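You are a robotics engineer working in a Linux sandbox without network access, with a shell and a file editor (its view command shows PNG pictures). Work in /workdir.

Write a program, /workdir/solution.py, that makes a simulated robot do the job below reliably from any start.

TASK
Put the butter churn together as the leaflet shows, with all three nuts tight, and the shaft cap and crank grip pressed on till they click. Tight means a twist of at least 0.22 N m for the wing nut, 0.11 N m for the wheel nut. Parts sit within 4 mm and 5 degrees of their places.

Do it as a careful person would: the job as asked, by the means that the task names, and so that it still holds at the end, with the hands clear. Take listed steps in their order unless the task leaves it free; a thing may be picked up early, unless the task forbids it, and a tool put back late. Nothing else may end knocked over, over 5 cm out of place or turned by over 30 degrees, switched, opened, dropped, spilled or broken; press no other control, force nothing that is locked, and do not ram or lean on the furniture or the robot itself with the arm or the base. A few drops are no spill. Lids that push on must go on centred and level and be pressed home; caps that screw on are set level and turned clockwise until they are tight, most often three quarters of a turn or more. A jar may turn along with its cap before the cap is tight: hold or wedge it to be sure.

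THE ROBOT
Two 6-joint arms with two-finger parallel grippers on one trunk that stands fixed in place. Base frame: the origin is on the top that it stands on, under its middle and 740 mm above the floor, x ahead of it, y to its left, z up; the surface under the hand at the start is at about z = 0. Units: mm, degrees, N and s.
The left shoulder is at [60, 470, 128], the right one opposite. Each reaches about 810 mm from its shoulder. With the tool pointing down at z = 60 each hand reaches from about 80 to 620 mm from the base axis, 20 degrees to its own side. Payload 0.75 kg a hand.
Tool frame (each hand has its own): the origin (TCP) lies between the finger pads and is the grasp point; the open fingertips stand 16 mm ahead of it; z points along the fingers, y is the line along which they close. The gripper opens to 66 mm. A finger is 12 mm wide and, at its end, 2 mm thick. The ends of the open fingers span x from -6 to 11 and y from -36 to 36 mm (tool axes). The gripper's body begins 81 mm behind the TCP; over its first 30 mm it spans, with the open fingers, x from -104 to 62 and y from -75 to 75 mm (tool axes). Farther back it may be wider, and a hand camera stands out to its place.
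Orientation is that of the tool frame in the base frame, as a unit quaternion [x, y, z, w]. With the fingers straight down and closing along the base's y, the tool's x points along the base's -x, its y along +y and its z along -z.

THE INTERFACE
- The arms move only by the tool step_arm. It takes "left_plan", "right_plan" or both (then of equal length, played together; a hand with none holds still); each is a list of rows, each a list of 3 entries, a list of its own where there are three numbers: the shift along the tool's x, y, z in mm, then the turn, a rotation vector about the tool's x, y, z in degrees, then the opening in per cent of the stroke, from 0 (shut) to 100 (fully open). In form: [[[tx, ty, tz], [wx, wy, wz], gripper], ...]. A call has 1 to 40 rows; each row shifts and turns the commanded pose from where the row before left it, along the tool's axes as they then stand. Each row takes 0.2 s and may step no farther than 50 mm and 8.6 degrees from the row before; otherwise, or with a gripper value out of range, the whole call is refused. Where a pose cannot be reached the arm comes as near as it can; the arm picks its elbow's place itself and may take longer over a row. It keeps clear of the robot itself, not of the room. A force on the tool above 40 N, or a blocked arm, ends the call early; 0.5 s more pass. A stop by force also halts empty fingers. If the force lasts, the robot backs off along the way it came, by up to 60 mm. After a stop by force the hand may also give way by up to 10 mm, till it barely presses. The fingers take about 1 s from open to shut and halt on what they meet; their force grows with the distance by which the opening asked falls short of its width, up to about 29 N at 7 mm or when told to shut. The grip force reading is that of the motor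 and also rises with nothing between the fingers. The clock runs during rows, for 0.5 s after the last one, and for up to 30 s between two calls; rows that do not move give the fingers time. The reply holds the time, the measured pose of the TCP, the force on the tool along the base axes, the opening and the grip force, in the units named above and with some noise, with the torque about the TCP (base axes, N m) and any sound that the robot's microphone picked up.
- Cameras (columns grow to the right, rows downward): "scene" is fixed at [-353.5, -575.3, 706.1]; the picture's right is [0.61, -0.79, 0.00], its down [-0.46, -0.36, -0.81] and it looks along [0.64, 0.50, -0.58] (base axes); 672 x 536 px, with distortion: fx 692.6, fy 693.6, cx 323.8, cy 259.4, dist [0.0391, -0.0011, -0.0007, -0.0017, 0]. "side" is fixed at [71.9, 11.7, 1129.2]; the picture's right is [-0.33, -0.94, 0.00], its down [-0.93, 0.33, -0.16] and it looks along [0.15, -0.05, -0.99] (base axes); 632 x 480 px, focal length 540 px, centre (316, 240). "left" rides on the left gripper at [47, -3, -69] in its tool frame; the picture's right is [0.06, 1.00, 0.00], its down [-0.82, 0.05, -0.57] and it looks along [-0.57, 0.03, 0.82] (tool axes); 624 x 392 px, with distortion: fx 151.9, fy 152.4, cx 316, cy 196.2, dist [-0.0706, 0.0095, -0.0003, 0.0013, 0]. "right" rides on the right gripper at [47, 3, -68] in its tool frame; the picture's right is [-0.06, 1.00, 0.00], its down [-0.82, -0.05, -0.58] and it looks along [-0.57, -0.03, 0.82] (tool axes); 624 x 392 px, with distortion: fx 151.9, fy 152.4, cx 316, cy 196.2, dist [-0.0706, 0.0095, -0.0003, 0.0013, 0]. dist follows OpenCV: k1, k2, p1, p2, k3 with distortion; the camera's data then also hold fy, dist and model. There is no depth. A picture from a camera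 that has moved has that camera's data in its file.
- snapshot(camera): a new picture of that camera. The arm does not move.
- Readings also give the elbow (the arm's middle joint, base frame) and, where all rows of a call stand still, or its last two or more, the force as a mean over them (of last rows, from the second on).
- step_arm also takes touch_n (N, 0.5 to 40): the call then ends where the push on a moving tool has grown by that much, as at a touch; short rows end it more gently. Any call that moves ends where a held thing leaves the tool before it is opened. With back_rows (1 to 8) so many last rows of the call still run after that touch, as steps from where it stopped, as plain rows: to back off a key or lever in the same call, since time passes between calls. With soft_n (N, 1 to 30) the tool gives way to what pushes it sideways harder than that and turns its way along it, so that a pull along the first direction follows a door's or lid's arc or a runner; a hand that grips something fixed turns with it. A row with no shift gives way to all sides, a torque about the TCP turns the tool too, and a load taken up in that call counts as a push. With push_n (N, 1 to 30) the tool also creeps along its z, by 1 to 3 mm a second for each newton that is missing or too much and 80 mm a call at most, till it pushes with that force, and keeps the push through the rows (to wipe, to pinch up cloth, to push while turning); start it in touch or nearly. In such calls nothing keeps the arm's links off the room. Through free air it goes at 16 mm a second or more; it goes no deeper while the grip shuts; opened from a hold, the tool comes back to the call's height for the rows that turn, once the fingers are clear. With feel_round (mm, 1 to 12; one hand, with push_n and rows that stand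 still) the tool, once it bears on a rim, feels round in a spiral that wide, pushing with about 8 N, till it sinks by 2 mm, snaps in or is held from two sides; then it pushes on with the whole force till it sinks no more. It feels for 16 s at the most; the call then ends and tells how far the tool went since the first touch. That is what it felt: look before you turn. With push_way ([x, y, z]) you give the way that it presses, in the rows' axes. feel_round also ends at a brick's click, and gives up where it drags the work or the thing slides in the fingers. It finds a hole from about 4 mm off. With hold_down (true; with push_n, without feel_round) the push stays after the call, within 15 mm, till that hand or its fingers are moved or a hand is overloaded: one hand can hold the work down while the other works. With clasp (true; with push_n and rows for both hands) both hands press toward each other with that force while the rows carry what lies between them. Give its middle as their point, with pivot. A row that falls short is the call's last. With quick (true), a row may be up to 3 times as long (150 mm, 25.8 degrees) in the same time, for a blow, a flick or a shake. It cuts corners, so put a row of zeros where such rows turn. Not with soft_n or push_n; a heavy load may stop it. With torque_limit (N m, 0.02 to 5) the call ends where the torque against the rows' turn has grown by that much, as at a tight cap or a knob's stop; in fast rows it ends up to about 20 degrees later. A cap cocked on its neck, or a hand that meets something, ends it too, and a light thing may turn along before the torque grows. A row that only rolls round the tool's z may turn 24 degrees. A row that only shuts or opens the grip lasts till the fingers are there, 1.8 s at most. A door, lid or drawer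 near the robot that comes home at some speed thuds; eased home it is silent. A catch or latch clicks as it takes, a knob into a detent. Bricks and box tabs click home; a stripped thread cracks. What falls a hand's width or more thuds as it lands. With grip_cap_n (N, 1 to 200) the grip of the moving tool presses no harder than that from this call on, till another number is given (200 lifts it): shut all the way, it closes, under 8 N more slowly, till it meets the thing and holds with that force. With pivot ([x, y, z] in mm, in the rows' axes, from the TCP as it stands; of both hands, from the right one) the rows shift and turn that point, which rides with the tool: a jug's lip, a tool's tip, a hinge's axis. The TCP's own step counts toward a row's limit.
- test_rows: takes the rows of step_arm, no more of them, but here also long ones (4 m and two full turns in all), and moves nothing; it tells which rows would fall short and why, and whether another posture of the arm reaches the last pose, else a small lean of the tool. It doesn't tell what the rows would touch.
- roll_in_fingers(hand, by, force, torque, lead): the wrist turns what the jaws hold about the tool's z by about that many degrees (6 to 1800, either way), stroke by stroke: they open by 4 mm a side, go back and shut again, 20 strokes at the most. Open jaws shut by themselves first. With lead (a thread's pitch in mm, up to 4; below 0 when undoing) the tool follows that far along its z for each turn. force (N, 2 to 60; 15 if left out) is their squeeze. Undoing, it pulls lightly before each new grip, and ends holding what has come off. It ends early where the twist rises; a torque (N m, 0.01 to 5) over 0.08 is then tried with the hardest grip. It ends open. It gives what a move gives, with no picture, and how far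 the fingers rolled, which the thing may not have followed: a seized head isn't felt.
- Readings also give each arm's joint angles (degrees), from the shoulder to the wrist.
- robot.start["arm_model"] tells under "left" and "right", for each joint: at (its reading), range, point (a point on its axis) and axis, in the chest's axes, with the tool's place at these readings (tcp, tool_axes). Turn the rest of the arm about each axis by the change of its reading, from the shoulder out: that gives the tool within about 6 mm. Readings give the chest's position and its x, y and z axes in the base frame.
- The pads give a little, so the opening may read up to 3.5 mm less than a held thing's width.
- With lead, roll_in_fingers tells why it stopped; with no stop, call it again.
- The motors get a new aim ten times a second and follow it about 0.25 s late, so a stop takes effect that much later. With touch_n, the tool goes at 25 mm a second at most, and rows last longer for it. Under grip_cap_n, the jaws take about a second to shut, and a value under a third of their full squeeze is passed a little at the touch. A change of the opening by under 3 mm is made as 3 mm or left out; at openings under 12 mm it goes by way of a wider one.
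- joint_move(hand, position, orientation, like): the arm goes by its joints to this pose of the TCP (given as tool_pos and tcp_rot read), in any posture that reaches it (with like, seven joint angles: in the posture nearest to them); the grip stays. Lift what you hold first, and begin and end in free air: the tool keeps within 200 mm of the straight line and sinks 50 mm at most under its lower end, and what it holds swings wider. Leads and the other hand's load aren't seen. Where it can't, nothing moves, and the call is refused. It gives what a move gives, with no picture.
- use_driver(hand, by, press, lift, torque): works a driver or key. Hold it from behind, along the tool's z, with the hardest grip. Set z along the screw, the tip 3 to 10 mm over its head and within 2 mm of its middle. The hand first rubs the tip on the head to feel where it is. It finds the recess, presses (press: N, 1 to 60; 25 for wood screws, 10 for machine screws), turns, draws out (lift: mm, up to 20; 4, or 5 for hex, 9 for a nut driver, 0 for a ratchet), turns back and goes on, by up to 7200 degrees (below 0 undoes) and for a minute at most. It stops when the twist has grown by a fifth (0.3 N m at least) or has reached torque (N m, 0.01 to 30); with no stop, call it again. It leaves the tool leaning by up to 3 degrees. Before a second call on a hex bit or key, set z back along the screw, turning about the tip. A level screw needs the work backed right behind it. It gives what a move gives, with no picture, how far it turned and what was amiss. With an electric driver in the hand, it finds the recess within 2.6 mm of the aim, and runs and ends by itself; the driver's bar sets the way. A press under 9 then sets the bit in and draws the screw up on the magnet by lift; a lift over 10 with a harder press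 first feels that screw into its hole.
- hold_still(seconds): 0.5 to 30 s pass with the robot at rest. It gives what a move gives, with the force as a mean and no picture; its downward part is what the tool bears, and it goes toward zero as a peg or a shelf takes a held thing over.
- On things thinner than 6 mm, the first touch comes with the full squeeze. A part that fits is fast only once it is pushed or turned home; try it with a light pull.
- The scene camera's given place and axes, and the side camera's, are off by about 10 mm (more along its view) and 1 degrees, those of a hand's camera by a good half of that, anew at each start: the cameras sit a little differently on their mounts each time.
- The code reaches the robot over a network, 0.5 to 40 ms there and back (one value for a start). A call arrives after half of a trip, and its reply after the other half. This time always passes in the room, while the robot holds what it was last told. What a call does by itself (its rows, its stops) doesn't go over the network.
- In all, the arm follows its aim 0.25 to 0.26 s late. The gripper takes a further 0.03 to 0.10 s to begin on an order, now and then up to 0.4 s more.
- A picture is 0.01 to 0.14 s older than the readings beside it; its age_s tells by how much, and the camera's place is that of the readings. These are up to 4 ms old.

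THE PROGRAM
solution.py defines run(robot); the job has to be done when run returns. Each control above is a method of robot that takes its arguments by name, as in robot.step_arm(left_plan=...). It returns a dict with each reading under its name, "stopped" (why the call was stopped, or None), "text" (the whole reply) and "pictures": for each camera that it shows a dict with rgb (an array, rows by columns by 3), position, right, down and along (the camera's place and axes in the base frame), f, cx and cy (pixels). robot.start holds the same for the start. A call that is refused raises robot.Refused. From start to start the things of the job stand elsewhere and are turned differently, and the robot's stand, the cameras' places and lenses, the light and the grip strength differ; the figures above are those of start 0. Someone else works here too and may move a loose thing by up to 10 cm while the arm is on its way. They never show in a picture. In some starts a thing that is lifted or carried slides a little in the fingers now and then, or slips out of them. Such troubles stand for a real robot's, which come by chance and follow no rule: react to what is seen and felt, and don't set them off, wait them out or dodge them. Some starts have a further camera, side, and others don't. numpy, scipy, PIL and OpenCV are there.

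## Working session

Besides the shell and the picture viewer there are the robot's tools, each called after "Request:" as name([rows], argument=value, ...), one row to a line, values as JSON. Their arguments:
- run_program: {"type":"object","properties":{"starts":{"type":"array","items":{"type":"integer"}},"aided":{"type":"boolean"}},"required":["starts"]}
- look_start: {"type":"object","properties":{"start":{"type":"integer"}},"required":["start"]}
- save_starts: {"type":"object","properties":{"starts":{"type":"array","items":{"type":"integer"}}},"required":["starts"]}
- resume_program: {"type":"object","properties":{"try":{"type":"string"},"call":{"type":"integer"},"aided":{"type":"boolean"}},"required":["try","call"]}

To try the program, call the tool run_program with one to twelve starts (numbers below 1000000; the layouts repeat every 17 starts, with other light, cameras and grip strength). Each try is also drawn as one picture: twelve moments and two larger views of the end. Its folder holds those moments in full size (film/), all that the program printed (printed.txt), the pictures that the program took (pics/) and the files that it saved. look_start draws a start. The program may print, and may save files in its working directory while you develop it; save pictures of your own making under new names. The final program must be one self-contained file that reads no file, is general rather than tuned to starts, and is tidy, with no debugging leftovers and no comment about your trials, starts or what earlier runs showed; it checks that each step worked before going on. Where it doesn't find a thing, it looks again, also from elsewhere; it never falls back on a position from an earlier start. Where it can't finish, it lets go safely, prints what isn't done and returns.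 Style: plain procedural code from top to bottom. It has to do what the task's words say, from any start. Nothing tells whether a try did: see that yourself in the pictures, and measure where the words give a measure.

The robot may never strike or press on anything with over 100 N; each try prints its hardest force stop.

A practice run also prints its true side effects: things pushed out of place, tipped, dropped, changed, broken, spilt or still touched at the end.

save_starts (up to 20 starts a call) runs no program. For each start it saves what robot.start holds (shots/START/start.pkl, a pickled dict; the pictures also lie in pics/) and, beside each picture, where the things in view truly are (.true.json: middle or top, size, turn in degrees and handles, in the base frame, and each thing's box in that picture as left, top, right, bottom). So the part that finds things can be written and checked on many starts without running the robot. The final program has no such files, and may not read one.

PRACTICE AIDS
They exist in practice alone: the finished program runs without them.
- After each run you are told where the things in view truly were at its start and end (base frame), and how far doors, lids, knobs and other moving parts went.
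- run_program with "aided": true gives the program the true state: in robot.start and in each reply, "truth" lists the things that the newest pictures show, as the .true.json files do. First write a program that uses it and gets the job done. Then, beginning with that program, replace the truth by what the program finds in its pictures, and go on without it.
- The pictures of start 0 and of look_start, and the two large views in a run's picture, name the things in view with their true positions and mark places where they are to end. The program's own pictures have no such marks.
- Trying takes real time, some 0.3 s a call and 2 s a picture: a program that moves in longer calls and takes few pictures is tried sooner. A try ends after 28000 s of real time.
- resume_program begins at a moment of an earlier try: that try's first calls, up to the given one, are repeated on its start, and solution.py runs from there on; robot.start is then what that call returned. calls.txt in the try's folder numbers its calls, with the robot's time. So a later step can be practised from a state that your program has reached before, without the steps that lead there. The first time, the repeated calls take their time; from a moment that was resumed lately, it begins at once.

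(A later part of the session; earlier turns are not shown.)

```bash
cd /workdir; cat src/a_core.py src/c_motion.py src/f_hands.py
```

```text
"""Assembles the butter churn in the order of its leaflet, with the two hand cameras as the only eyes."""
import re
from types import SimpleNamespace as Record

import cv2
import numpy as np
from scipy import ndimage
from scipy.optimize import least_squares, linear_sum_assignment
from scipy.spatial.transform import Rotation

HANDS = ("left", "right")
UP = np.array([0.0, 0.0, 1.0])
DEG = np.pi / 180
world = Record()


class Trouble(Exception):
    """A step did not go as it should."""


class Missing(Trouble):
    """A part was looked for all over the table, in vain."""


# ---------------------------------------------------------------- geometry

def rot(vector):
    """Rotation matrix of a rotation vector in degrees."""
    return cv2.Rodrigues(np.array(vector, float) * DEG)[0]


def rot_x(a):
    c, s = np.cos(a * DEG), np.sin(a * DEG)
    return np.array([[1, 0, 0], [0, c, -s], [0, s, c]])


def rot_y(a):
    c, s = np.cos(a * DEG), np.sin(a * DEG)
    return np.array([[c, 0, s], [0, 1, 0], [-s, 0, c]])


def rot_z(a):
    c, s = np.cos(a * DEG), np.sin(a * DEG)
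    return np.array([[c, -s, 0], [s, c, 0], [0, 0, 1]])


def rot_vector(matrix):
    return Rotation.from_matrix(matrix).as_rotvec() / DEG


def norm(v):
    return np.linalg.norm(v, axis=-1)


def bearing(v):
    return np.arctan2(v[1], v[0]) / DEG


def wrap(angle, period=360):
    return (angle + period / 2) % period - period / 2


def polar(radius, angle, z=0.0):
    return np.array([radius * np.cos(angle * DEG), radius * np.sin(angle * DEG), z])


def at_height(p, z):
    return np.array([p[0], p[1], z], float)


def facing(yaw, pitch=0.0):
    """Tool axes with the fingers down, the camera looking toward yaw, and the fingers swung that way by pitch."""
    return rot_z(yaw) @ rot_y(180 - pitch)


# ---------------------------------------------------------------- the arms

UPPER_ARM = np.array([59.55, 0.0, 300.0])
FOREARM, WRIST = 300.0, 199.8
PAD = 3.5  # the middle of the finger pads lies this far along the tool's x
FLANGE = rot_y(90)
JOINT_LOW = np.array([-168, -70, -74, -120, 14, -165])
JOINT_HIGH = np.array([168, 66, 80, 120, 121, 165])


def forward(q):
    """TCP, tool axes and elbow, from the shoulder, at six joint angles."""
    upper = rot_z(q[0]) @ rot_y(q[1])
    fore = upper @ rot_y(q[2])
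    tool = fore @ rot_x(q[3]) @ rot_y(q[4]) @ rot_x(q[5]) @ FLANGE
    elbow = upper @ UPPER_ARM
    return elbow + FOREARM * fore[:, 0] + WRIST * tool[:, 2], tool, elbow


def inverse(p, axes):
    """Joint angles for a TCP given from the shoulder; the elbow is straight where it is out of reach."""
    w = p - WRIST * axes[:, 2]
    d, a, bend = norm(w), norm(UPPER_ARM), np.arctan2(UPPER_ARM[0], UPPER_ARM[2]) / DEG
    at_shoulder = np.arccos(np.clip((a * a + d * d - FOREARM ** 2) / (2 * a * d), -1, 1)) / DEG
    at_elbow = np.arccos(np.clip((a * a + FOREARM ** 2 - d * d) / (2 * a * FOREARM), -1, 1)) / DEG
    q = [bearing(w), np.arctan2(norm(w[:2]), w[2]) / DEG - at_shoulder - bend, 90 - at_elbow + bend]
    m = (rot_z(q[0]) @ rot_y(q[1] + q[2])).T @ axes @ FLANGE.T
    wrist = [np.arctan2(m[1, 0], -m[2, 0]), np.arccos(np.clip(m[0, 0], -1, 1)), np.arctan2(m[0, 1], m[0, 2])]
    return np.r_[q, np.array(wrist) / DEG]


def true_pose(arm, q, errors=None):
    """Where the tool really is. errors: joint zeros, shift and tilt of the shoulder, turn and shift of the camera."""
    e = arm.errors if errors is None else errors
    p, axes, _ = forward(q + e[:6])
    tilt = rot([e[9], e[10], 0])
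    return arm.shoulder + e[6:9] + tilt @ p, tilt @ axes


def joints_for(arm, p, axes):
    """The joint readings at which the tool really has this pose."""
    e = arm.errors
    tilt = rot([e[9], e[10], 0])
    return inverse(tilt.T @ (p - arm.shoulder - e[6:9]), tilt.T @ axes) - e[:6]


def take_readings(reply):
    world.reply = reply
    world.clicks += bool(re.search(r"heard:.*(snap|click)", reply["text"]))
    for arm in world.arms:
        arm.read = np.array(reply[arm.name + "_tool_pos"]) - arm.shoulder
        arm.q = inverse(arm.read, Rotation.from_quat(reply[arm.name + "_tcp_rot"]).as_matrix())
        arm.p, arm.axes = true_pose(arm, arm.q)
        arm.opening = reply[arm.name + "_opening"]
        arm.force = np.array(reply[arm.name + "_contact_force"])


def set_up(robot):
    world.robot, world.arms, world.clicks = robot, [], 0
    world.dice, world.setbacks = np.random.default_rng(0), 0
    start = robot.start
    for name in HANDS:
        shoulder = np.array(start["chest position"]) + start["arm_model"][name]["point"][1]
        world.arms.append(Record(name=name, shoulder=shoulder, errors=np.zeros(17), grip=66.0, held=None,
                                 rows=np.inf, settled=(np.zeros(6), np.zeros(6))))
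    take_readings(start)
    for arm in world.arms:
        arm.aim = arm.q.copy()
        camera, axes = start["pictures"][arm.name], forward(arm.q)[1]
        arm.mount_axes = axes.T @ picture_axes(camera)
        arm.mount = axes.T @ (np.array(camera["position"]) - arm.shoulder - arm.read)


# ---------------------------------------------------------------- cameras

def picture_axes(camera):
    u, _, v = np.linalg.svd(np.array([camera["right"], camera["down"], camera["along"]], float).T)
    return u @ v


def place_camera(view, errors=None):
    """Camera position and axes of a view under its arm's calibration."""
    arm = view.arm
    e = arm.errors if errors is None else errors
    view.p, view.axes = true_pose(arm, view.q, e)
    view.eye = view.p + view.axes @ (arm.mount + e[14:17])
    view.frame = view.axes @ rot(e[11:14]) @ arm.mount_axes


def make_view(arm, camera):
    axes = picture_axes(camera) @ arm.mount_axes.T
    q = inverse(np.array(camera["position"]) - axes @ arm.mount - arm.shoulder, axes)
    matrix = np.array([[camera["f"], 0, camera["cx"]], [0, camera.get("fy", camera["f"]), camera["cy"]], [0, 0, 1]])
    view = Record(arm=arm, q=q, rgb=camera["rgb"], matrix=matrix, dist=np.array(camera.get("dist", [0] * 5), float),
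                  opening=arm.opening)
    place_camera(view)
    return view


def look(arm):
    return make_view(arm, world.robot.snapshot(camera=arm.name)["pictures"][arm.name])


def project(view, points):
    """Pixels of points; those beside or behind the camera come out far off the picture."""
    c = (points - view.eye) @ view.frame
    depth = np.maximum(c[..., 2], 0.28 * norm(c[..., :2]) + 1e-6)
    x, y = c[..., 0] / depth, c[..., 1] / depth
    k1, k2, p1, p2, k3 = view.dist
    r = x * x + y * y
    u = view.matrix[0, 0] * (x * k + 2 * p1 * x * y + p2 * (r + 2 * x * x)) + view.matrix[0, 2]
    v = view.matrix[1, 1] * (y * k + p1 * (r + 2 * y * y) + 2 * p2 * x * y) + view.matrix[1, 2]
    return np.stack([u, v], -1)


def camera_rays(view, pixels):
    flat = cv2.undistortPointsIter(np.array(pixels, float).reshape(-1, 1, 2), view.matrix, view.dist, None, None,
                                   (cv2.TERM_CRITERIA_COUNT, 40, 0)).reshape(-1, 2)
    return np.c_[flat, np.ones(len(flat))]


def on_level(view, rays, z=0.0):
    """Where rays of the camera meet the level z."""
    d = rays @ view.frame.T
    return view.eye + d * ((z - view.eye[2]) / d[:, 2:])


def sample(image, pixels, outside=0):
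    """An image's values at an array of pixels."""
    flat = pixels.reshape(-1, 2).astype(np.float32)
    grid = np.zeros((-(-len(flat) // 512) * 512, 2), np.float32)
    grid[:len(flat)] = flat
    values = cv2.remap(image, grid.reshape(-1, 512, 2), None, cv2.INTER_LINEAR, borderValue=(outside,) * 4)
    return values.reshape(len(grid), -1)[:len(flat)].reshape(pixels.shape[:-1] + image.shape[2:])


def blur(image, sigma):
    return cv2.GaussianBlur(image, (0, 0), sigma)


def masked_blur(image, mask, sigma):
    return blur(image * mask, sigma) / (blur(mask, sigma) + 1e-4)


# ---------------------------------------------------------------- keeping clear

def rod(a, b, radius, spacing=None):
    """Balls (x, y, z, radius) along a line."""
    a, b = np.array(a, float), np.array(b, float)
    steps = int(norm(b - a) / (spacing or max(radius, 6))) + 2
    return np.c_[np.linspace(a, b, steps), np.full(steps, radius)]


def hoop(radius, z, thickness, centre=(0, 0)):
    """Balls round a level circle."""
    a = np.linspace(0, 2 * np.pi, int(2 * np.pi * radius / max(1.3 * thickness, 7)) + 3)[:-1]
    return np.c_[centre[0] + radius * np.cos(a), centre[1] + radius * np.sin(a), 0 * a + z, 0 * a + thickness]


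def moved(balls, p, axes):
    return np.c_[balls[:, :3] @ axes.T + p, balls[:, 3]]


TRUNK = np.vstack([rod((-10, 0, 60), (-175, 0, 570), 34), hoop(30, 20, 28, (-10, 0)), hoop(20, 65, 28, (-10, 0))])


def arm_balls(arm):
    elbow = arm.shoulder + forward(arm.q)[2]
    wrist = arm.p - WRIST * arm.axes[:, 2]
    hand = np.vstack([rod((-70, 0, -115), (25, 0, -105), 50), rod((0, -45, -95), (0, 45, -95), 42),
                      rod((0, -30, 0), (0, 30, 0), 20), rod((0, -35, -45), (0, 35, -45), 32)])
    return np.vstack([rod(arm.shoulder, elbow, 50), rod(elbow, wrist, 45), rod(wrist, wrist + 90 * arm.axes[:, 2], 45),
                      moved(hand, arm.p, arm.axes)])


def fixtures():
    balls = [TRUNK, world.leaflet_balls]
    for arm in world.arms:
        foot = arm.shoulder[:2]
        balls += [hoop(85, -5, 25, foot), hoop(40, 45, 40, foot), rod((*foot, 80), (*foot, 140), 60)]
    return np.vstack(balls)


def things(but=None):
    """The fixtures and all parts that lie about or are fitted, as balls."""
    skipped = [getattr(but, "stands_for", but)] + [arm.held for arm in world.arms]
    return np.vstack([fixtures()] + [moved(part.shape.balls, part.p, part.axes) for part in world.parts
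                                     if part.found and not any(part is other for other in skipped)])


def obstacles(arm):
    """Everything that this arm must not touch, as balls."""
    return np.vstack([things()] + [arm_balls(other) for other in world.arms if other is not arm])


def box_gap(points, low, high):
    d = np.maximum(np.array(low) - points, points - np.array(high))
    return norm(np.maximum(d, 0)) + np.minimum(d.max(1), 0)


def line_gap(points, a, b):
    t = np.clip((points - a) @ (b - a) / ((b - a) @ (b - a)), 0, 1)
    return norm(points - a - t[:, None] * (b - a))


def hand_gap(local, opening):
    """Distance of points, given in tool axes, from the hand."""
    x, y, z = local.T
    back = np.clip(16 - z, 0, 97)
    sides = np.c_[(abs(x - PAD) - 5 - 0.25 * back), np.maximum(opening / 2 - abs(y), 0.92 * (abs(y) - opening / 2 - 3 - 0.42 * back)),
                  np.maximum(z - 16, -81 - z)]
    fingers = norm(np.maximum(sides, 0)) + np.minimum(sides.max(1), 0)
    return np.minimum.reduce([fingers, box_gap(local, (-35, -75, -115), (35, 75, -81)),
                              box_gap(local, (-106, -40, -160), (35, 40, -81)),
                              box_gap(local, (30, -16, -110), (66, 16, -52)),
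                              box_gap(local, (-45, -45, -235), (45, 45, -110))])


def clearance(arm, q, balls, opening=None, load=None):
    """The least distance of arm, hand and load (balls in tool axes) from the obstacles; of the hand's body from the table."""
    p, axes = true_pose(arm, q)
    elbow, wrist = arm.shoulder + forward(q)[2], p - WRIST * axes[:, 2]
    tall = balls[(balls[:, 2] > 150) & (norm(balls[:, :2] - arm.shoulder[:2]) > 100)]
    links = np.minimum(line_gap(tall[:, :3], arm.shoulder, elbow) - 50, line_gap(tall[:, :3], elbow, wrist) - 42) - tall[:, 3]
    near = balls[norm(balls[:, :3] - (p + wrist) / 2) < 300]
    local = (near[:, :3] - p) @ axes
    corners = np.array([[35, 75, -81], [35, -75, -81], [-35, 75, -81], [-35, -75, -81], [-106, 40, -81], [-106, -40, -81],
                        [66, 16, -52], [66, -16, -52]])
    gaps = [links, hand_gap(local, opening or max(arm.grip, arm.opening)) - near[:, 3], corners @ axes[2] + p[2]]
    if load is not None:
        gaps.append((norm(local[:, None] - load[:, :3]) - near[:, 3:] - load[:, 3]).ravel())
    return np.concatenate(gaps).min()


def within_reach(arm, p, axes, stretch=596, spare=0):
    q = joints_for(arm, p, axes)
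    return (230 - 10 * spare < norm(p - WRIST * axes[:, 2] - arm.shoulder) < stretch
            and (q > JOINT_LOW - spare).all() and (q < JOINT_HIGH + spare).all())


def load_balls(arm):
    return None if arm.held is None else moved(arm.held.shape.balls, arm.held.in_hand, arm.held.in_hand_axes)


# ---------------------------------------------------------------- moving

STIFFNESS = np.array([43, 265, 227, 10, 37, 10.4]) * DEG
SLACK = np.array([0.25, 0.45, 0.45, 0.25, 0.2, 0.3])
CRUISE = 45  # the least height of hand and load on their way


def sag(q):
    """How far the joints hang from their aims under the arm's weight."""
    p, axes, elbow = forward(q)
    out = polar(1, q[0])
    return np.array([0, 0.0019 * (p - 100 * axes[:, 2]) @ out, 0.0016 * (p - 100 * axes[:, 2] - elbow) @ out, 0, 0, 0])


def percent(opening):
    return float(np.clip(opening / 0.66, 0, 100))


def rows_through(arm, aims, step=40.0):
    """Rows that take the arm's aim through these joint angles."""
    rows, last = [], arm.aim
    p0, axes0, _ = forward(last)
    for aim in aims:
        p1, axes1, _ = forward(aim)
        count = max(norm(p1 - p0) / step, norm(rot_vector(axes0.T @ axes1)) / 7.5, abs(aim - last).max() / 9)
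        count = max(int(np.ceil(count * 1.1 - 0.1)), 1)
        for q in np.linspace(last, aim, count + 1)[1:]:
            p1, axes1, _ = forward(q)
            rows.append([(axes0.T @ (p1 - p0)).tolist(), rot_vector(axes0.T @ axes1).tolist(), percent(arm.grip)])
            p0, axes0 = p1, axes1
        last = aim
    return rows


def drive(arm, aims, step=40.0, still=0, **options):
    """Takes the arm's aim through these joint angles; gives the reason if it was stopped."""
    rows = rows_through(arm, aims, step) + [[[0, 0, 0], [0, 0, 0], percent(arm.grip)]] * still
    arm.rows += len(rows)
    for first in range(0, len(rows), 40):
        take_readings(world.robot.step_arm(**{arm.name + "_plan": rows[first:first + 40]}, **options))
        if world.reply["stopped"]:
            arm.aim, arm.rows = arm.q.copy(), np.inf
            note('STOPPED', arm.name, world.reply["stopped"], arm.p, arm.force)
            check_hold(arm)
            return world.reply["stopped"]
    if len(aims):
        arm.aim = np.array(aims[-1])
    check_hold(arm)
    return None


def check_hold(arm):
    """Notices when the held part has left the fingers."""
    part = arm.held
    if part and arm.grip == 0 and (arm.opening < 0.5 * part.width - 2 or re.search("left the|leaves|slip", world.reply["stopped"] or "")):
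        note('SLIP', part.name, arm.opening, arm.p, 'base', named("base").p, seen(part.name))
        carry_along(arm)
        arm.held, part.found, part.dropped = None, False, True
        raise Trouble("the %s has slipped out of the fingers" % part.name)


def reset_aim(arm):
    """Makes the aim of an arm in free air known again: a stop, a row that falls short, or a long run of rows puts it off."""
    if arm.rows < 200:
        return
    aim = arm.q - sag(arm.q)
    p, axes, _ = forward(aim)
    try:
        take_readings(world.robot.joint_move(hand=arm.name, position=(p + arm.shoulder).tolist(),
                                             orientation=Rotation.from_matrix(axes).as_quat().tolist(),
                                             like=world.reply[arm.name + "_joint angles"]))
    except world.robot.Refused as refusal:
        note('REFUSED', refusal)
        return
    arm.aim, arm.rows, arm.settled = aim, np.inf if world.reply["stopped"] else 0, (arm.q, np.zeros(6))
    check_hold(arm)


def set_fingers(arm, opening, **options):
    arm.grip = opening
    return drive(arm, [], still=2, **options)


def line_of(arm, p0, axes0, p1, axes1, spacing=15.0):
    """Joint angles along a straight line of the tool."""
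    turn = rot_vector(axes0.T @ axes1)
    count = int(max(norm(p1 - p0) / spacing, norm(turn) / 7)) + 1
    return [joints_for(arm, p0 + t * (p1 - p0), axes0 @ rot(t * turn)) for t in np.linspace(0, 1, count + 1)[1:]]


def follow(arm, path, step=40.0, still=1, **options):
    """Moves the arm through these joint angles, with its sag and its joints' friction allowed for."""
    aims, last = [], arm.q
    for q in path:
        aims.append(q - sag(q) + SLACK * np.clip((q - last) / 0.15, -1, 1))
        last = q
    return drive(arm, aims, step, still, **options)


def raised(arm, q, z):
    """The way from a pose straight up to height z, drawn in toward the shoulder where the reach ends."""
    p, axes = true_pose(arm, q)
    path = []
    for level in np.linspace(p[2], z, int(max(z - p[2], 0) / 35) + 2)[1:] if z > p[2] + 1 else ():
        wrist = at_height(p, level) - WRIST * axes[:, 2] - arm.shoulder
        room = np.sqrt(max(592 ** 2 - wrist[2] ** 2, 1))
        path.append(joints_for(arm, at_height(p, level) - polar(max(norm(wrist[:2]) - room, 0), bearing(wrist)), axes))
    return path


def route(arm, start, goal, margin=14):
    """The lowest clear way between two sets of joint angles, or None."""
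    balls, load = obstacles(arm), load_balls(arm)
    ends = [(true_pose(arm, q)[0], clearance(arm, q, balls, load=load)) for q in (start, goal)]
    lowest = min(p[2] for p, _ in ends)

    def clear(q):
        p, axes = true_pose(arm, q)
        need = min([margin] + [min(gap - 2.5 + 0.3 * norm(p - end), max(gap, 0) - 2.5 + 0.1 * norm(p - end))
                               for end, gap in ends])
        bottom = p[2] - 22 if load is None else min(p[2] - 22, (load[:, :3] @ axes[2] - load[:, 3]).min() + p[2])
        return (clearance(arm, q, balls, load=load) > need and (q > JOINT_LOW - 4).all() and (q < JOINT_HIGH + 4).all()
                and (bottom > min(CRUISE, 18 + 0.3 * min(norm((p - end)[:2]) for end, _ in ends)) or min(norm((p - end)[:2]) for end, _ in ends) < 8))

    for drawn_in in (False, True):
        for z in (0, *np.arange(lowest + 30, 400, 35)):
            corners = [start] + raised(arm, start, z)
            down = raised(arm, goal, z)[::-1] + [goal]
            if drawn_in:
                tucked = inverse(polar(270, 0, max(z, 200) - arm.shoulder[2]), facing(0))
                corners += [np.r_[corners[-1][0], tucked[1:5], corners[-1][5]], np.r_[down[0][0], tucked[1:5], down[0][5]]]
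            corners += down
            path = []
            for a, b in zip(corners, corners[1:]):
                count = int(max(norm(forward(a)[0] - forward(b)[0]) / 34, abs(a - b).max() / 6)) + 1
                path += list(np.linspace(a, b, 4 * count + 1)[1:])
                if count > 1 and load is not None:
                    path = path[:-4 * count] + [a] * 4 + path[-4 * count:] + [b] * 4
            if all(clear(q) for q in path[7::8] + path[3::8] + path[1::4] + path[::2] * (load is not None)):
                return path[3::4]
    return None


def detour(arm, goal):
    """A way to some joint angles by a station somewhere in the open, or None."""
    balls, load = obstacles(arm), load_balls(arm)
    for _ in range(150):
        q = world.dice.uniform(np.minimum(arm.q, goal) - 25, np.maximum(arm.q, goal) + 25)
        p, axes = true_pose(arm, q)
        if p[2] > 150 and within_reach(arm, p, axes) and clearance(arm, q, balls, load=load) > 20:
            out = route(arm, arm.q, q, 10)
            onward = out and route(arm, q, goal, 10)
            if onward:
                note('detour', p)
                return out + onward
    return None


def go(arm, path):
    """Follows a way through free air; tells whether the arm got to its end."""
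    stopped = follow(arm, path, 45)
    astray = abs(arm.q - path[-1]).max() > 4
    if astray:
        note('ASTRAY', arm.q - path[-1], path[-1], world.reply["text"][:300].replace("\n", " "))
        arm.rows = np.inf
    reset_aim(arm)
    return not (stopped or astray)


def travel(arm, p, axes):
    """Goes to a pose round the obstacles."""
    goal = joints_for(arm, p, axes)
    for _ in range(2):
        path = route(arm, arm.q, goal) or route(arm, arm.q, goal, margin=7) or detour(arm, goal)
        if path is None:
            break
        if go(arm, path):
            return
    raise Trouble("no clear way for the %s arm" % arm.name)


# ---------------------------------------------------------------- fine moves

SWINGING = np.array([1, 0, 0, 1, 0, 1], bool)


def jacobian(q):
    """Shift (mm) and turn (degrees) of the tool for each degree of each joint."""
    p, axes, _ = forward(q)
    moves = [forward(q + 0.01 * unit) for unit in np.eye(6)]
    return np.array([np.r_[p1 - p, rot_vector(axes1 @ axes.T)] for p1, axes1, _ in moves]).T / 0.01


def settle(arm, p, axes, tolerance=0.5, points=np.zeros((1, 3)), back=16, tries=6):
    """Comes down to a pose again and again along the same way, till some points of the tool are in place within tolerance.

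    Each joint then rests on the same side of its friction, and stays there when the tool goes on downward."""
    if not within_reach(arm, p, axes, 604, 3):
        raise Trouble("the %s arm does not reach there" % arm.name)
    goal = joints_for(arm, p, axes)
    above = np.where(SWINGING, 0, joints_for(arm, p + back * UP, axes) - goal)
    retreat = np.where(SWINGING, 1.0, np.copysign(np.maximum(abs(above), 2 * SLACK + 0.5), above))
    bias = arm.settled[1] * (norm(goal - arm.settled[0]) < 25)
    for gain in (0.9, 0.6, 0.5, 0.4, 0.4, 0.4)[:tries]:
        aim = goal - sag(goal) - SLACK * np.sign(retreat) + bias
        drive(arm, [aim + retreat, aim + retreat, aim + (above + retreat * ~SWINGING) / 2, aim + above / 2, aim], 6)
        bias = np.clip(bias + gain * (goal - arm.q), -5, 5)
        miss = arm.p - p + points @ (arm.axes - axes).T
        note('    settle', miss[0], arm.q - goal)
        if norm(miss[:, :2]).max() < tolerance and abs(miss[0, 2]) < 1 + 2 * tolerance:
            break
        if norm(miss[0]) > 20:
            arm.rows = np.inf
            reset_aim(arm)
            raise Trouble("the %s arm does not get to where it is sent" % arm.name)
    arm.settled, arm.level = (goal, bias), arm.p[2]
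    return miss


def shift(arm, by, turn=(0, 0, 0), about=None, step=4.0, still=0, **options):
    """Moves the aim by so much, leaving its lead on the arm as it is; the turn is in base axes, about a point."""
    about = arm.p if about is None else about
    count = int(max(norm(by) / 12, norm(turn) / 7)) + 1
    aims = []
    for t in np.linspace(0, 1, count + 1)[1:]:
        swung = rot(t * np.array(turn, float))
        aims.append(arm.aim - arm.q + joints_for(arm, about + t * np.array(by) + swung @ (arm.p - about), swung @ arm.axes))
    return drive(arm, aims, step, still, **options)


def sink(arm, z, stride=5.0):
    """Lowers the settled tool to height z in strides, never leaning hard on what it meets; tells whether it got there."""
    while arm.p[2] > z + 0.7:
        before = arm.p[2]
        lag = before - arm.level
        if lag > 7.5 or lag > 2.5 and arm.force[2] > 15:
            return False
        by = min(stride, before - z, stride + 4 - lag)
        arm.level -= by
        if shift(arm, -by * UP, step=3):
            return False
        note('    sink', by, arm.p[2] - arm.level, arm.p, arm.force)
        if before - arm.p[2] > 0.4 * stride:
            arm.level = max(arm.level, arm.p[2] - 4)
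    return True


def ease_off(arm, lead):
    """After sinking onto something, takes the aim back up till it leads by so much at most."""
    if arm.p[2] - arm.level > lead + 0.5:
        by = arm.p[2] - arm.level - lead
        shift(arm, by * UP)
        arm.level += by


def edge_up(arm, p, axes):
    """Takes up what is left of the way to a pose in a few small shifts."""
    for share in (1, 0.7, 0.7, 0.5):
        turn = rot_vector(axes @ arm.axes.T)
        if norm(p - arm.p) < 1.7 and norm(turn) < 4:
            break
        shift(arm, share * (p - arm.p), turn, still=1)


def move_to(arm, p, axes=None, step=20.0):
    """Goes along a straight line."""
    return follow(arm, line_of(arm, arm.p, arm.axes, p, arm.axes if axes is None else axes), step)


def strain(arm, force, at):
    """How far the joints' aims must lead for the tool to push with a force at a point."""
    return jacobian(arm.q).T @ np.r_[force * 1e-3, np.cross(at - arm.p, force) * 1e-3 * DEG] / DEG / STIFFNESS


def bear_down(arm, at, force):
    """Pushes down at a point, harder and harder up to a force, and then rocks the push, till something clicks or gives way."""
    clicks, z, out = world.clicks, arm.p[2], polar(2.5, bearing(at - arm.shoulder))
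    for rock in [0] * (force // 3) + [1, 1, 1, -1, -1, -1, -1, -1, -1, 1, 1, 1] * (force > 25):
        more = strain(arm, rock * out - np.clip(0.7 * (force - arm.force[2]), -3, 4) * UP, at)
        if world.clicks > clicks or arm.p[2] < z - 11 or drive(arm, [arm.aim + more], still=2):
            break
        note('press', rock, arm.p - at, arm.force, world.clicks)


# ---------------------------------------------------------------- looking closely

def view_poses(arm, target, toward, distance):
    """Tool poses from which the camera sees the target from that direction, the handiest first."""
    eye, poses = target + distance * toward, []
    out = bearing(target - arm.shoulder)
    for yaw in range(-150, 151, 30):
        for pitch in (0, 20, 40, 60):
            axes = facing(out + yaw, 0)
            axes = rot_z(out) @ rot_y(-pitch) @ rot_z(-out) @ axes
            _, y, z = -toward @ axes @ arm.mount_axes
            _, top_y, top_z = (0.35 * UP - toward) @ axes @ arm.mount_axes
            p = eye - axes @ (arm.mount + arm.errors[14:17])
            if z > 0.6 and -0.8 < y / z < -0.1 and -1.2 < top_y / top_z < -0.1 and p[2] > 40 and within_reach(arm, p, axes, 590):
                q = joints_for(arm, p, axes)
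                poses.append((abs(q - arm.q) @ [1, 1, 1, 0.5, 0.5, 0.3] + 150 * (1 - z) + 0.3 * abs(q[3]), p, axes))
    return [pose[1:] for pose in sorted(poses, key=lambda pose: pose[0])]


def look_from(arm, target, azimuths, elevations, distances):
    """A picture of the target from the first of these places that the arm can get to, or None."""
    balls, load = obstacles(arm), load_balls(arm)
    for distance in distances:
        for azimuth in azimuths:
            for elevation in elevations:
                toward = polar(np.cos(elevation * DEG), azimuth, np.sin(elevation * DEG))
                for p, axes in view_poses(arm, target, toward, distance)[:5]:
                    q = joints_for(arm, p, axes)
                    path = clearance(arm, q, balls, load=load) > 16 and route(arm, arm.q, q)
                    if path:
                        go(arm, path)
                        return look(arm)
    return None


def look_round(arm, target, distance, elevations, sides):
    """Pictures of the target from these sides, counted from the side of the arm's shoulder."""
    home, arm.grip = bearing(arm.shoulder - target) + world.dice.uniform(-15, 15) * (world.setbacks > 0), 66.0
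    if not route(arm, arm.q, joints_for(arm, *parking(arm))):
        park(arm)
    views = [look_from(arm, target, home + side + np.array([0, 20, -20]), elevations, distance * np.array([1, 1.3]))
             or look_from(arm, target, home + side * np.array([0.5, 1, 0]), (*elevations, 80), distance * np.array([1, 1.3, 1.8]))
             for side in sides]
    return [view for view in views if view]


def nearest_arm(p):
    return min(world.arms, key=lambda arm: norm(arm.shoulder - p))


def parking(arm):
    return at_height(arm.shoulder + polar(250, 0), 260), facing(0)


def park(arm):
    travel(arm, *parking(arm))


def make_way(arm):
    """Parks the other arm."""
    for other in world.arms:
        if other is not arm and norm(other.p - parking(other)[0]) > 40:
            park(other)
```

Request:
resume_program(try="049_start91", call=1326, aided=true)

```text
start 91: the program ran to its end; ended at 2647 s after 102 calls; force stops 0; side effects: none; picture: runs/051_start91/film.png
truly, at the start (base frame, mm): churn base middle [280.0, 46.0, 74.0], turned -102.0 degrees; churn jar middle [217.0, 312.0, 56.0], turned -160.0 degrees; churn shaft middle [400.0, 230.0, 83.0], turned -90.0 degrees; churn paddle middle [524.0, 362.0, 15.0], turned 2.0 degrees; churn paddle middle [378.0, 546.0, 15.0], turned -142.0 degrees; seal ring middle [231.0, 497.0, 7.0], turned -160.0 degrees; churn lid middle [304.0, -165.0, 28.0], turned -90.0 degrees; small pinion middle [157.0, -138.0, 8.0], turned -92.0 degrees; spacer bush middle [421.0, -328.0, 6.0], turned -63.0 degrees; crank wheel middle [94.0, -300.0, 14.0], turned 32.0 degrees; cork stopper middle [143.0, 186.0, 13.0], turned 117.0 degrees; wing nut middle [97.0, 69.0, 8.0], turned -164.0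 degrees; wing nut middle [340.0, -335.0, 8.0], turned 39.0 degrees; shaft cap middle [444.0, 123.0, 8.0], turned 149.0 degrees; wheel nut middle [547.0, -219.0, 11.0], turned 82.0 degrees; crank grip middle [425.0, -1.0, 10.0], turned -159.0 degrees
truly, at the end (base frame, mm): churn base middle [275.0, 70.0, 74.0], turned -94.0 degrees; churn jar middle [274.0, 68.0, 66.0], turned 155.0 degrees; churn shaft middle [274.0, 70.0, 96.0], turned -86.0 degrees; churn paddle middle [274.0, 69.0, 62.0], turned -92.0 degrees; churn paddle middle [274.0, 69.0, 92.0], turned 178.0 degrees; seal ring middle [273.0, 68.0, 118.0], turned 51.0 degrees; churn lid middle [277.0, 70.0, 152.0], turned -94.0 degrees; small pinion middle [273.0, 70.0, 159.0], turned 14.0 degrees; spacer bush middle [324.0, 67.0, 145.0], turned 0.0 degrees; crank wheel middle [325.0, 67.0, 164.0], turned -95.0 degrees; cork stopper middle [241.0, 72.0, 140.0], turned -153.0 degrees; wing nut middle [279.0, 141.0, 149.0], turned -168.0 degrees; wing nut middle [270.0, -2.0, 149.0], turned 95.0 degrees; shaft cap middle [273.0, 71.0, 175.0], turned -173.0 degrees; wheel nut middle [325.0, 67.0, 183.0], turned 71.0 degrees; crank grip middle [322.0, 38.0, 188.0], turned 143.0 degrees
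DONE clock 2648 cpu 7 real 1540
```

```bash
cd /workdir; cat src/f_hands.py | head -5; cat src/g_handle.py
```

```text
# ---------------------------------------------------------------- fine moves

SWINGING = np.array([1, 0, 0, 1, 0, 1], bool)



# ---------------------------------------------------------------- taking parts and setting them down

# How each upright part is taken: radius and height of the point between the pads, the lowest level for the
# fingertips, the width there, and the bearings of the closing line.
ALL_ROUND = range(0, 180, 15)
GRIPS = {
    "jar": (50.5, 97, 82, 3, range(0, 360, 15)),
    "shaft": (0, 113, 100, 7, ALL_ROUND),
    "paddle": (0, 23, 15, 30.5, (45, 135)),
    "seal": (49.2, 12, 3, 11.6, range(0, 360, 15)),
    "lid": (0, 21, 16, 24, ALL_ROUND),
    "wing nut": (0, 9, 5, 15.6, [90]),
    "cork": (0, 19, 13, 26, ALL_ROUND),
    "pinion": (0, 6, 2.5, 26.5, range(18, 180, 36)),
    "cap": (0, 8, 3, 16, ALL_ROUND),
    "spacer": (0, 7, 2.5, 19, ALL_ROUND),
    "wheel": (0, 15, 11.5, 22, ALL_ROUND),
    "wheel nut": (0, 16, 9, 22.6, np.arange(22.5, 180, 45)),
    "grip": (0, 39, 28, 20.6, ALL_ROUND),
}
# For a part on its side or on its head: the height along its axis at which it is taken, and the width there.
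LYING_GRIPS = {"wing nut": (15.5, 36), "grip": (38, 20.6), "cork": (17, 25.8), "cap": (8.5, 16), "spacer": (8, 18.8),
               "pinion": (7.5, 26.5), "wheel nut": (15, 23)}
GRIP_NECK = 14, 15
# How a part lies on its side: its axes and the height of its origin.
LYING = {"wing nut": (rot_x(90), 7.8), "grip": (rot_y(86), 7.5), "cork": (rot_y(90), 12.9), "cap": (rot_y(90), 8),
         "spacer": (rot_y(90), 9.4), "pinion": (rot_y(90), 12.8), "wheel nut": (rot_y(90), 11.5)}
# How far the hand can lean over when it stands a part up, and from what tilt the part then rights itself.
LEANS = {"wing nut": (46, 25), "grip": (58, 3)}
PITCHES, LYING_PITCHES, ROLLS = (0, 15, -15, 30, -30), (0, 20, -20, 30, -30, 39, -39), (0, 7, -7)


# The least support by which a part counts as seen; glass, teeth and thin steel show their edges less clearly.
FAINT = {"jar": 0.18, "shaft": 0.2, "wheel": 0.18, "pinion": 0.24, "wing nut": 0.28, "wheel nut": 0.28, "grip": 0.4}


def is_seen(part, support):
    return support > FAINT.get(part.name, 0.3)


def named(name, slot=0):
    return [part for part in world.parts if part.name == name][slot]


def upright(part):
    return part.axes[2, 2] > 0.9


def on_head(axes):
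    return axes[2, 2] < -0.9


def overturned(axes):
    """Whether a part is on its head or, as a wing nut can be, propped on its wings."""
    return axes[2, 2] < -0.3


def middle(part):
    return part.p + part.axes[:, 2] * (part.shape.height - 10) / 2


def grasps(part, pitches, rolls, snug):
    """The ways to take a part: pose of the tool, the point between the pads and the part's width there.

    Snug ones need less room, and only serve to move a part as it lies."""
    if upright(part):
        radius, height, floor, width, bearings = GRIPS[part.name]
        own = bearing(part.axes[:, 0])
        spots = [(part.p + part.axes @ polar(radius, b, height), own + b) for b in bearings]
        floor += part.p[2]
    else:
        (height, width), floor = GRIP_NECK if snug and part.name == "grip" else LYING_GRIPS[part.name], 0.0
        bearings = range(0, 180, 20) if on_head(part.axes) else [bearing(part.axes[:, 2]) + 90]
        spots = [(part.p + height * part.axes[:, 2], closing) for closing in bearings]
    top = part.p[2] + (part.shape.balls @ np.r_[part.axes[2], 1]).max()
    wings = part.axes[:, 0] * (part.name == "wing nut")
    opening = width + (9 if width > 31 or snug else 16)
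    pad = 1.0 if part.name == "wheel nut" and upright(part) else PAD  # it is turned about the wrist's own axis
    for spot, closing in spots:
        for yaw in (closing + 90, closing - 90):
            slope = np.clip(0.6 * np.arcsin(wings[2]) / DEG, -20, 20) * np.sign(wings @ polar(1, yaw + 90))
            for pitch in pitches:
                point = spot + polar(19 * abs(wings[2]) * np.tan(pitch * DEG), yaw)  # over the lower wing's tip
                for roll in rolls if abs(wings[2]) < 0.15 else (0,):
                    axes = rot_z(yaw) @ rot_x(slope + roll) @ facing(0, pitch)
                    tip = floor + 5 * abs(axes[2, 0]) + (opening / 2 + 2) * abs(axes[2, 1])
                    beyond = max((point[2] - tip) / -axes[2, 2], -3 if wings.any() else 2.5)
                    beyond = beyond if upright(part) else min(beyond, 1.4 * height - 7)
                    p = point + axes @ [-pad, 0, beyond - 16]
                    yield Record(p=p, axes=axes, point=point, width=width, opening=opening, pitch=pitch, roll=roll, snug=snug,
                                 rise=max(top - tip, 0) + 16, in_hand=(part.p - p) @ axes, in_hand_axes=axes.T @ part.axes)


def strain_of_pose(arm, p, axes, rise, opening, balls, margin):
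    """How awkward it is to come down to a pose from above; None if it cannot be done."""
    if not (within_reach(arm, p, axes, 598) and within_reach(arm, p + rise * UP, axes, 598)):
        return None
    q = joints_for(arm, p, axes)
    gap = clearance(arm, q, balls, opening)
    if gap > margin:
        gap = min(gap, clearance(arm, joints_for(arm, p + rise * UP, axes), balls, opening))
    if gap < margin:
        return None
    stretch = norm(p - WRIST * axes[:, 2] - arm.shoulder)
    return 0.05 * abs(q[5]) + 0.1 * abs(q[3]) + 0.5 * max(stretch - 575, 0) + 1.5 * max(14 - gap, 0)


def pegs(part):
    """The balls of a part's axle or pin, which the hand must keep off."""
    balls = part.shape.balls
    return balls[(part.name in ("lid", "wheel")) & (balls[:, 2] > 15) & (norm(balls[:, :2]) > 20)]


def ranked_grasps(arm, part, pitches, rolls=(0,), snug=False):
    balls, ranked = np.vstack([things(but=part), moved(pegs(part), part.p, part.axes)]), []
    margin = 3 if part.p[2] < 9 and not snug else 0
    for grasp in grasps(part, pitches, rolls, snug):
        cost = strain_of_pose(arm, grasp.p, grasp.axes, grasp.rise + 10, grasp.opening, balls, margin)
        if cost is not None:
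            grasp.cost = cost + 0.6 * abs(grasp.pitch) + 2 * abs(grasp.roll) + world.dice.uniform(0, 4 * world.setbacks)
            ranked.append(grasp)
    return sorted(ranked, key=lambda grasp: grasp.cost)


def holding_pose(hold, p, axes):
    """The tool's pose that puts a held part at this pose."""
    tool = axes @ hold.in_hand_axes.T
    return p - tool @ hold.in_hand, tool


def neighbours(part, within=130):
    return [other for other in world.parts if other is not getattr(part, "stands_for", part) and other.found
            and norm((other.p - part.p)[:2]) < within]


def refit(part, views, spread=3.0):
    """Fits a resting part to some views; gives the support. A lying wing nut may have rolled onto a wing."""
    yaw = 2 * spread if part.shape.period or not upright(part) else 0
    roll = 8 * (part.name == "wing nut" and not upright(part))
    part.p, part.axes, support = fit(views, part.shape, part.p, part.axes, [spread, spread, 0, roll, 0, yaw], neighbours(part),
                                     middle(part), rot_z(bearing(part.axes[:, 2])))
    return support


def carry_along(arm):
    """Updates the held part's pose from the tool's."""
    part = arm.held
    part.p, part.axes = arm.p + arm.axes @ part.in_hand, arm.axes @ part.in_hand_axes


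def come_down_on(arm, part, grasp):
    """Brings the open fingers round a part, by sight."""
    p, axes = holding_pose(grasp, part.p, part.axes)
    travel(arm, p + (grasp.rise + 10) * UP, axes)
    views = [look(arm)]
    support = refit(part, views)
    note('hover', part.name, arm.name, grasp.pitch, '%.2f' % support)
    if not is_seen(part, support):
        raise Trouble("the %s is not where it was" % part.name)
    p, axes = holding_pose(grasp, part.p, part.axes)
    settle(arm, p + grasp.rise * UP, axes, 0.9, back=10, tries=3)
    depth = p[2] - 0.8 * (not upright(part))
    if not sink(arm, depth, 10) and arm.force[2] < 4.5:  # it is only the joints' friction that holds the hand up
        arm.level = arm.p[2]
        sink(arm, depth)
    ease_off(arm, 2)
    support = refit(part, views + [look(arm)], 1.5)
    p, axes = holding_pose(grasp, part.p, part.axes)
    note('at grasp', (arm.p - p) @ axes, '%.2f' % support)
    if not is_seen(part, support) or arm.p[2] > p[2] + 4:
        relax(arm)
        move_to(arm, arm.p + (grasp.rise + 10) * UP)
        raise Trouble("the fingers do not get round the %s" % part.name)
    if abs((p - arm.p) @ axes[:, 0]) > 2:
        edge_up(arm, at_height(p, arm.p[2]), axes)


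def take(arm, part, grasp):
    """Takes a part with the grasp, as it lies now, and lifts it a little."""
    make_way(arm)
    set_fingers(arm, grasp.opening)
    come_down_on(arm, part, grasp)
    set_fingers(arm, 0)
    note('shut', arm.opening, grasp.width)
    if not max(grasp.width - 4.5, 1.2) < arm.opening < grasp.width + 4:
        set_fingers(arm, grasp.opening)
        move_to(arm, arm.p + (grasp.rise + 10) * UP)
        part.dropped = True
        raise Trouble("the fingers have not got hold of the %s" % part.name)
    arm.held, part.grasp, part.width, part.in_holder, part.sounded = part, grasp, grasp.width, False, 0
    part.in_hand, part.in_hand_axes = (part.p - arm.p) @ arm.axes, arm.axes.T @ part.axes
    part.in_hand[1], part.pinch = grasp.in_hand[1], (grasp.point - grasp.p) @ grasp.axes
    view = look(arm)
    fitted = fit_in_hand(view, part, [0.7, 1, 0.3, 0.7, 0.3, 3])
    part.support = fitted[2]
    keep_hold(arm, view, fitted)
    move_to(arm, arm.p + 30 * UP, step=8)
    measure_hold(arm, look(arm))


def fit_in_hand(view, part, spread, slid=0):
    """Fits a held part to a view, with the spread given along the axes of the tool less its pitch; the part may have slid."""
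    turns = part.shape.period > 0 or part.name in ("jar", "seal") or not upright(part)
    axes = view.axes @ part.in_hand_axes
    return fit([view], part.shape, view.p + view.axes @ part.in_hand - slid * axes[:, 2], axes,
               np.r_[spread[:5], spread[5] * turns], (), view.p + view.axes @ part.pinch, view.axes @ rot_y(part.grasp.pitch))


def keep_hold(arm, view, fitted):
    """Takes a fit as the way the held part sits in the fingers, and remembers where the view shows its edges."""
    part = arm.held
    note('hold', part.name, (fitted[0] - view.p) @ view.axes - part.in_hand, rot_vector(view.axes.T @ fitted[1] @ part.in_hand_axes.T), fitted[2])
    part.p, part.axes, _ = fitted
    part.in_hand, part.in_hand_axes = (part.p - view.p) @ view.axes, view.axes.T @ part.axes
    part.edges = clear_edges(view, part)
    carry_along(arm)


def measure_hold(arm, view):
    """Finds anew how the held part sits in the fingers if its edges have moved in the picture.

    The worse it fits compared with when it was taken, the wider it is looked for."""
    part = arm.held
    carry_along(arm)
    share = share_in_place(view, *part.edges)
    note('in place', part.name, '%.2f' % share, len(part.edges[0]), seen(part.name))
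    if share > 0.5:
        if part.name == "lid":  # most of its edges stay in place when it turns
            keep_hold(arm, view, fit_in_hand(view, part, [0.8, 0.2, 0.1, 0.1, 0.1, 12]))
        return
    best = fit_in_hand(view, part, [1.5, 1.5, 1, 1, 1 if part.name == "shaft" else 2, 12 if part.name == "lid" else 3])
    slide = 2 + 0.05 * part.shape.height
    searches = [(0.85, (3, 1.5, slide, 3, 22, 6), 0), (0.65, (3, 1.5, slide, 15, 10, 6), 0), (0.5, (3, 1.5, slide, 3, 100, 6), 0)]
    if part.name == "shaft":
        searches = [(0.85 + slid / 200, (2, 1, 5, 1.5, 15, 15), slid) for slid in (0, 12, 24, 36)]
    near = best
    for below, spread, slid in searches:
        if (near if slid else best)[2] < below * part.support:
            wide = fit_in_hand(view, part, spread, slid)
            note('  near, far', evidence(view, part.shape, *best), evidence(view, part.shape, *wide), best[2], wide[2], part.support)
            gain = 1.4 if norm(wide[0] - best[0]) < 3.5 and wide[1][:, 2] @ best[1][:, 2] > np.cos(6 * DEG) else 1.15
            if wide[2] > gain * best[2] and evidence(view, part.shape, *wide) > gain * evidence(view, part.shape, *best) + 10:
                best = wide
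    keep_hold(arm, view, best)


def has_slid(part):
    """Tells whether a held part has tilted in the fingers; its grasp is then taken to be as it is now."""
    slid = part.in_hand_axes[:, 2] @ part.grasp.in_hand_axes[:, 2] < np.cos(5 * DEG)
    if slid:
        part.grasp = Record(**{**vars(part.grasp), "in_hand": part.in_hand, "in_hand_axes": part.in_hand_axes})
    return slid


def relax(arm):
    """Takes the strain out of the arm where it stands."""
    drive(arm, [arm.q - sag(arm.q)], 4)


def let_go(arm):
    part = arm.held
    carry_along(arm)
    relax(arm)
    set_fingers(arm, part.grasp.opening)
    arm.held = None
    move_to(arm, arm.p + (part.grasp.rise + 10) * UP, step=10)


def footprint(part):
    return moved(part.shape.balls, part.p, part.axes) * [1, 1, 0, 1]


def free_spots(part, keep_off):
    """Spots of the table with room for a part, the roomy and near ones first."""
    spots = MAP[::8, ::8].reshape(-1, 3).astype(float)
    reach = np.min([norm((spots - arm.shoulder)[:, :2]) for arm in world.arms], 0)
    spots = np.array([spot for spot in spots[(reach > 240) & (reach < 545)] if cv2.pointPolygonTest(world.table, spot[:2], False) > 0])
    balls = np.vstack([footprint(other) for other in world.parts if other.found and other is not part] + list(keep_off)
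                      + [TRUNK[TRUNK[:, 2] < 120] + [0, 0, 0, 25], world.leaflet_balls + [0, 0, 0, 25]])
    spare = np.array([(norm(balls[:, :2] - spot[:2]) - balls[:, 3]).min() for spot in spots])
    spare -= part.shape.radius if upright(part) else part.shape.height - 10
    order = np.argsort(0.15 * norm(spots - part.p) - np.minimum(spare, 55))
    return spots[order][spare[order] > 14]


def tilt_left(part, grasp):
    """How far from upright a part still is when the hand leans over as far as it can; 90 if it would not stand then.

    For an overturned part: how far from lying on its side."""
    most, steady = LEANS.get(part.name, (46, 15))
    most -= 7 * (grasp.in_hand_axes[0, 2] > 0.3)  # the hand's long side is then the low one
    tilt = np.arccos(np.clip(-grasp.in_hand_axes[2, 2], -1, 1)) / DEG - 90 * overturned(grasp.axes @ grasp.in_hand_axes)
    return max(tilt - most, 0) if tilt - most < steady and not grasp.snug else 90


def set_down_poses(part, grasp, spot):
    """Poses of a held part on the table at a spot: upright or on its side if it can be, or else as it lay."""
    tilt, way, axes = tilt_left(part, grasp), np.cross(UP, grasp.in_hand_axes[2]), grasp.axes @ grasp.in_hand_axes
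    way, z = way / max(norm(way), 1e-9), (grasp.p + grasp.axes @ grasp.in_hand)[2]
    if tilt < 90 and overturned(axes):
        z, axes = LYING[part.name][1] + 20 * np.sin(tilt * DEG), rot(way * (90 + tilt))
    elif tilt < 90:
        z, axes = 7.6 * np.sin(tilt * DEG), rot(way * tilt)
    return [(spot + z * UP, rot_z(yaw) @ axes) for yaw in range(0, 360, 20)]


def handy_poses(arm, part, grasp, spot, balls):
    """The four handiest poses in which an arm can set a part down at a spot."""
    poses = [(strain_of_pose(arm, *holding_pose(grasp, p, axes), grasp.rise + 14, grasp.opening, balls, 4), n, p, axes)
             for n, (p, axes) in enumerate(set_down_poses(part, grasp, spot))]
    return [pose[2:] for pose in sorted(pose for pose in poses if pose[0] is not None)[:4]]


def at_rest(part, p, axes):
    """The part as it will rest once it is let go at this pose."""
    if axes[2, 2] > 0.9:
        p, axes = at_height(p, 0), rot_z(bearing(axes[:, 0]))
    elif not on_head(axes) and part.name != "wing nut":
        lying, z = LYING[part.name]
        p, axes = at_height(p, z), rot_z(bearing(axes[:, 2]) - bearing(lying[:, 2])) @ lying
    return Record(**{**vars(part), "p": p, "axes": axes, "stands_for": part})


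def plan_shifting(part, spots, suits=lambda rest: True, snug=False):
    """An arm and a grasp with which a part can be brought to one of the spots so that it suits there, and its pose."""
    choices = [(tilt_left(part, grasp) // 8, grasp.cost, arm.name, n, arm, grasp) for arm in world.arms
               for n, grasp in enumerate(ranked_grasps(arm, part, PITCHES if upright(part) else LYING_PITCHES, ROLLS, snug))]
    balls, tried = things(but=part), {}
    for *_, arm, grasp in sorted(choices):
        kind = arm.name, grasp.pitch, grasp.roll, round(grasp.in_hand_axes[0, 2])
        tried[kind] = tried.get(kind, 0) + 1
        if tried[kind] > 2:
            continue
        for spot in [spot for spot in spots if norm((spot - arm.shoulder)[:2]) < 585 + 3 * abs(grasp.pitch)][:25]:
            for p, axes in handy_poses(arm, part, grasp, spot, balls):
                if suits(at_rest(part, p, axes)):
                    return arm, grasp, p, axes
    return None


def set_down(arm, p, axes):
    """Sets the held part down on the table at a pose, and looks where it has come to rest."""
    part = arm.held
    tool = holding_pose(part.grasp, p, axes)[1]
    travel(arm, p - tool @ part.in_hand + 30 * UP, tool)
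    measure_hold(arm, look(arm))
    if has_slid(part):
        raise Trouble("the %s has slid in the fingers" % part.name)
    tool_p = p - tool @ part.in_hand
    settle(arm, tool_p + 14 * UP, tool, 2, back=10, tries=1)
    sink(arm, tool_p[2] - 1.5, 8)
    note('set down', arm.p - tool_p, arm.force)
    let_go(arm)
    rest = at_rest(part, p, axes)
    part.p, part.axes = at_height(part.p, rest.p[2]), rest.axes
    support = refit(part, [look(arm)], 4)
    part.dropped |= not (is_seen(part, support) and upright(part))
    note('rests', part.p, '%.2f' % support, seen(part.name))


def shift_part(part, arm, grasp, p, axes):
    """Takes a part and sets it down elsewhere on the table."""
    note('shift', part.name, arm.name, grasp.pitch, grasp.roll, part.p, '->', p, axes[:, 2])
    take(arm, part, grasp)
    set_down(arm, p, axes)


def put_back(arm):
    """Sets the held part down on a free spot near by."""
    part, base = arm.held, named("base")
    carry_along(arm)
    if norm((part.p - base.p)[:2]) < 90:
        follow(arm, raised(arm, arm.q, arm.p[2] + max(190 - part.p[2], 15)) or [arm.q], 8)
    measure_hold(arm, look(arm))
    has_slid(part)
    balls = things()
    for spot in free_spots(part, [np.array([np.r_[base.p, 110]])]):
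        for p, axes in handy_poses(arm, part, part.grasp, spot, balls):
            if route(arm, arm.q, joints_for(arm, *holding_pose(part.grasp, p + 30 * UP, axes)), 7):
                note('put back', part.name, p)
                return set_down(arm, p, axes)
    raise Trouble("there is no room to set the %s down" % part.name)


def clear_away(part, keep_off):
    """Sets a part down out of the way, within the working arm's reach if it can be."""
    examine(part)
    spots = free_spots(part, keep_off)
    plan = (plan_shifting(part, [spot for spot in spots if norm((spot - world.worker.shoulder)[:2]) < 550], stands_or_can)
            or plan_shifting(part, spots, stands_or_can) or plan_shifting(part, spots) or plan_shifting(part, spots, snug=True))
    if plan:
        shift_part(part, *plan)
    return bool(plan)


def can_be_taken(part):
    """Whether a hand can take a part so that it can then stand upright."""
    pitches = (0, 15, -15) if upright(part) else LYING_PITCHES
    return any(tilt_left(part, grasp) < 90 for arm in world.arms for grasp in ranked_grasps(arm, part, pitches, ROLLS))


def stands_or_can(part):
    return upright(part) or can_be_taken(part)


def make_room(part):
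    """Clears away a loose part that keeps the hands from this one; tells whether there was one."""
    loose = sorted((other for other in neighbours(part) if other.name in GRIPS and not other.fitted and not other.in_holder),
                   key=lambda other: norm(other.p - part.p))
    for group in [[other] for other in loose] + [loose]:
        everything, world.parts = world.parts, [other for other in world.parts if not any(other is one for one in group)]
        freed = can_be_taken(part)
        world.parts = everything
        if freed and any(clear_away(other, [np.array([np.r_[part.p, 90], np.r_[named("base").p, 140]])]) for other in group):
            return True
    return False
```

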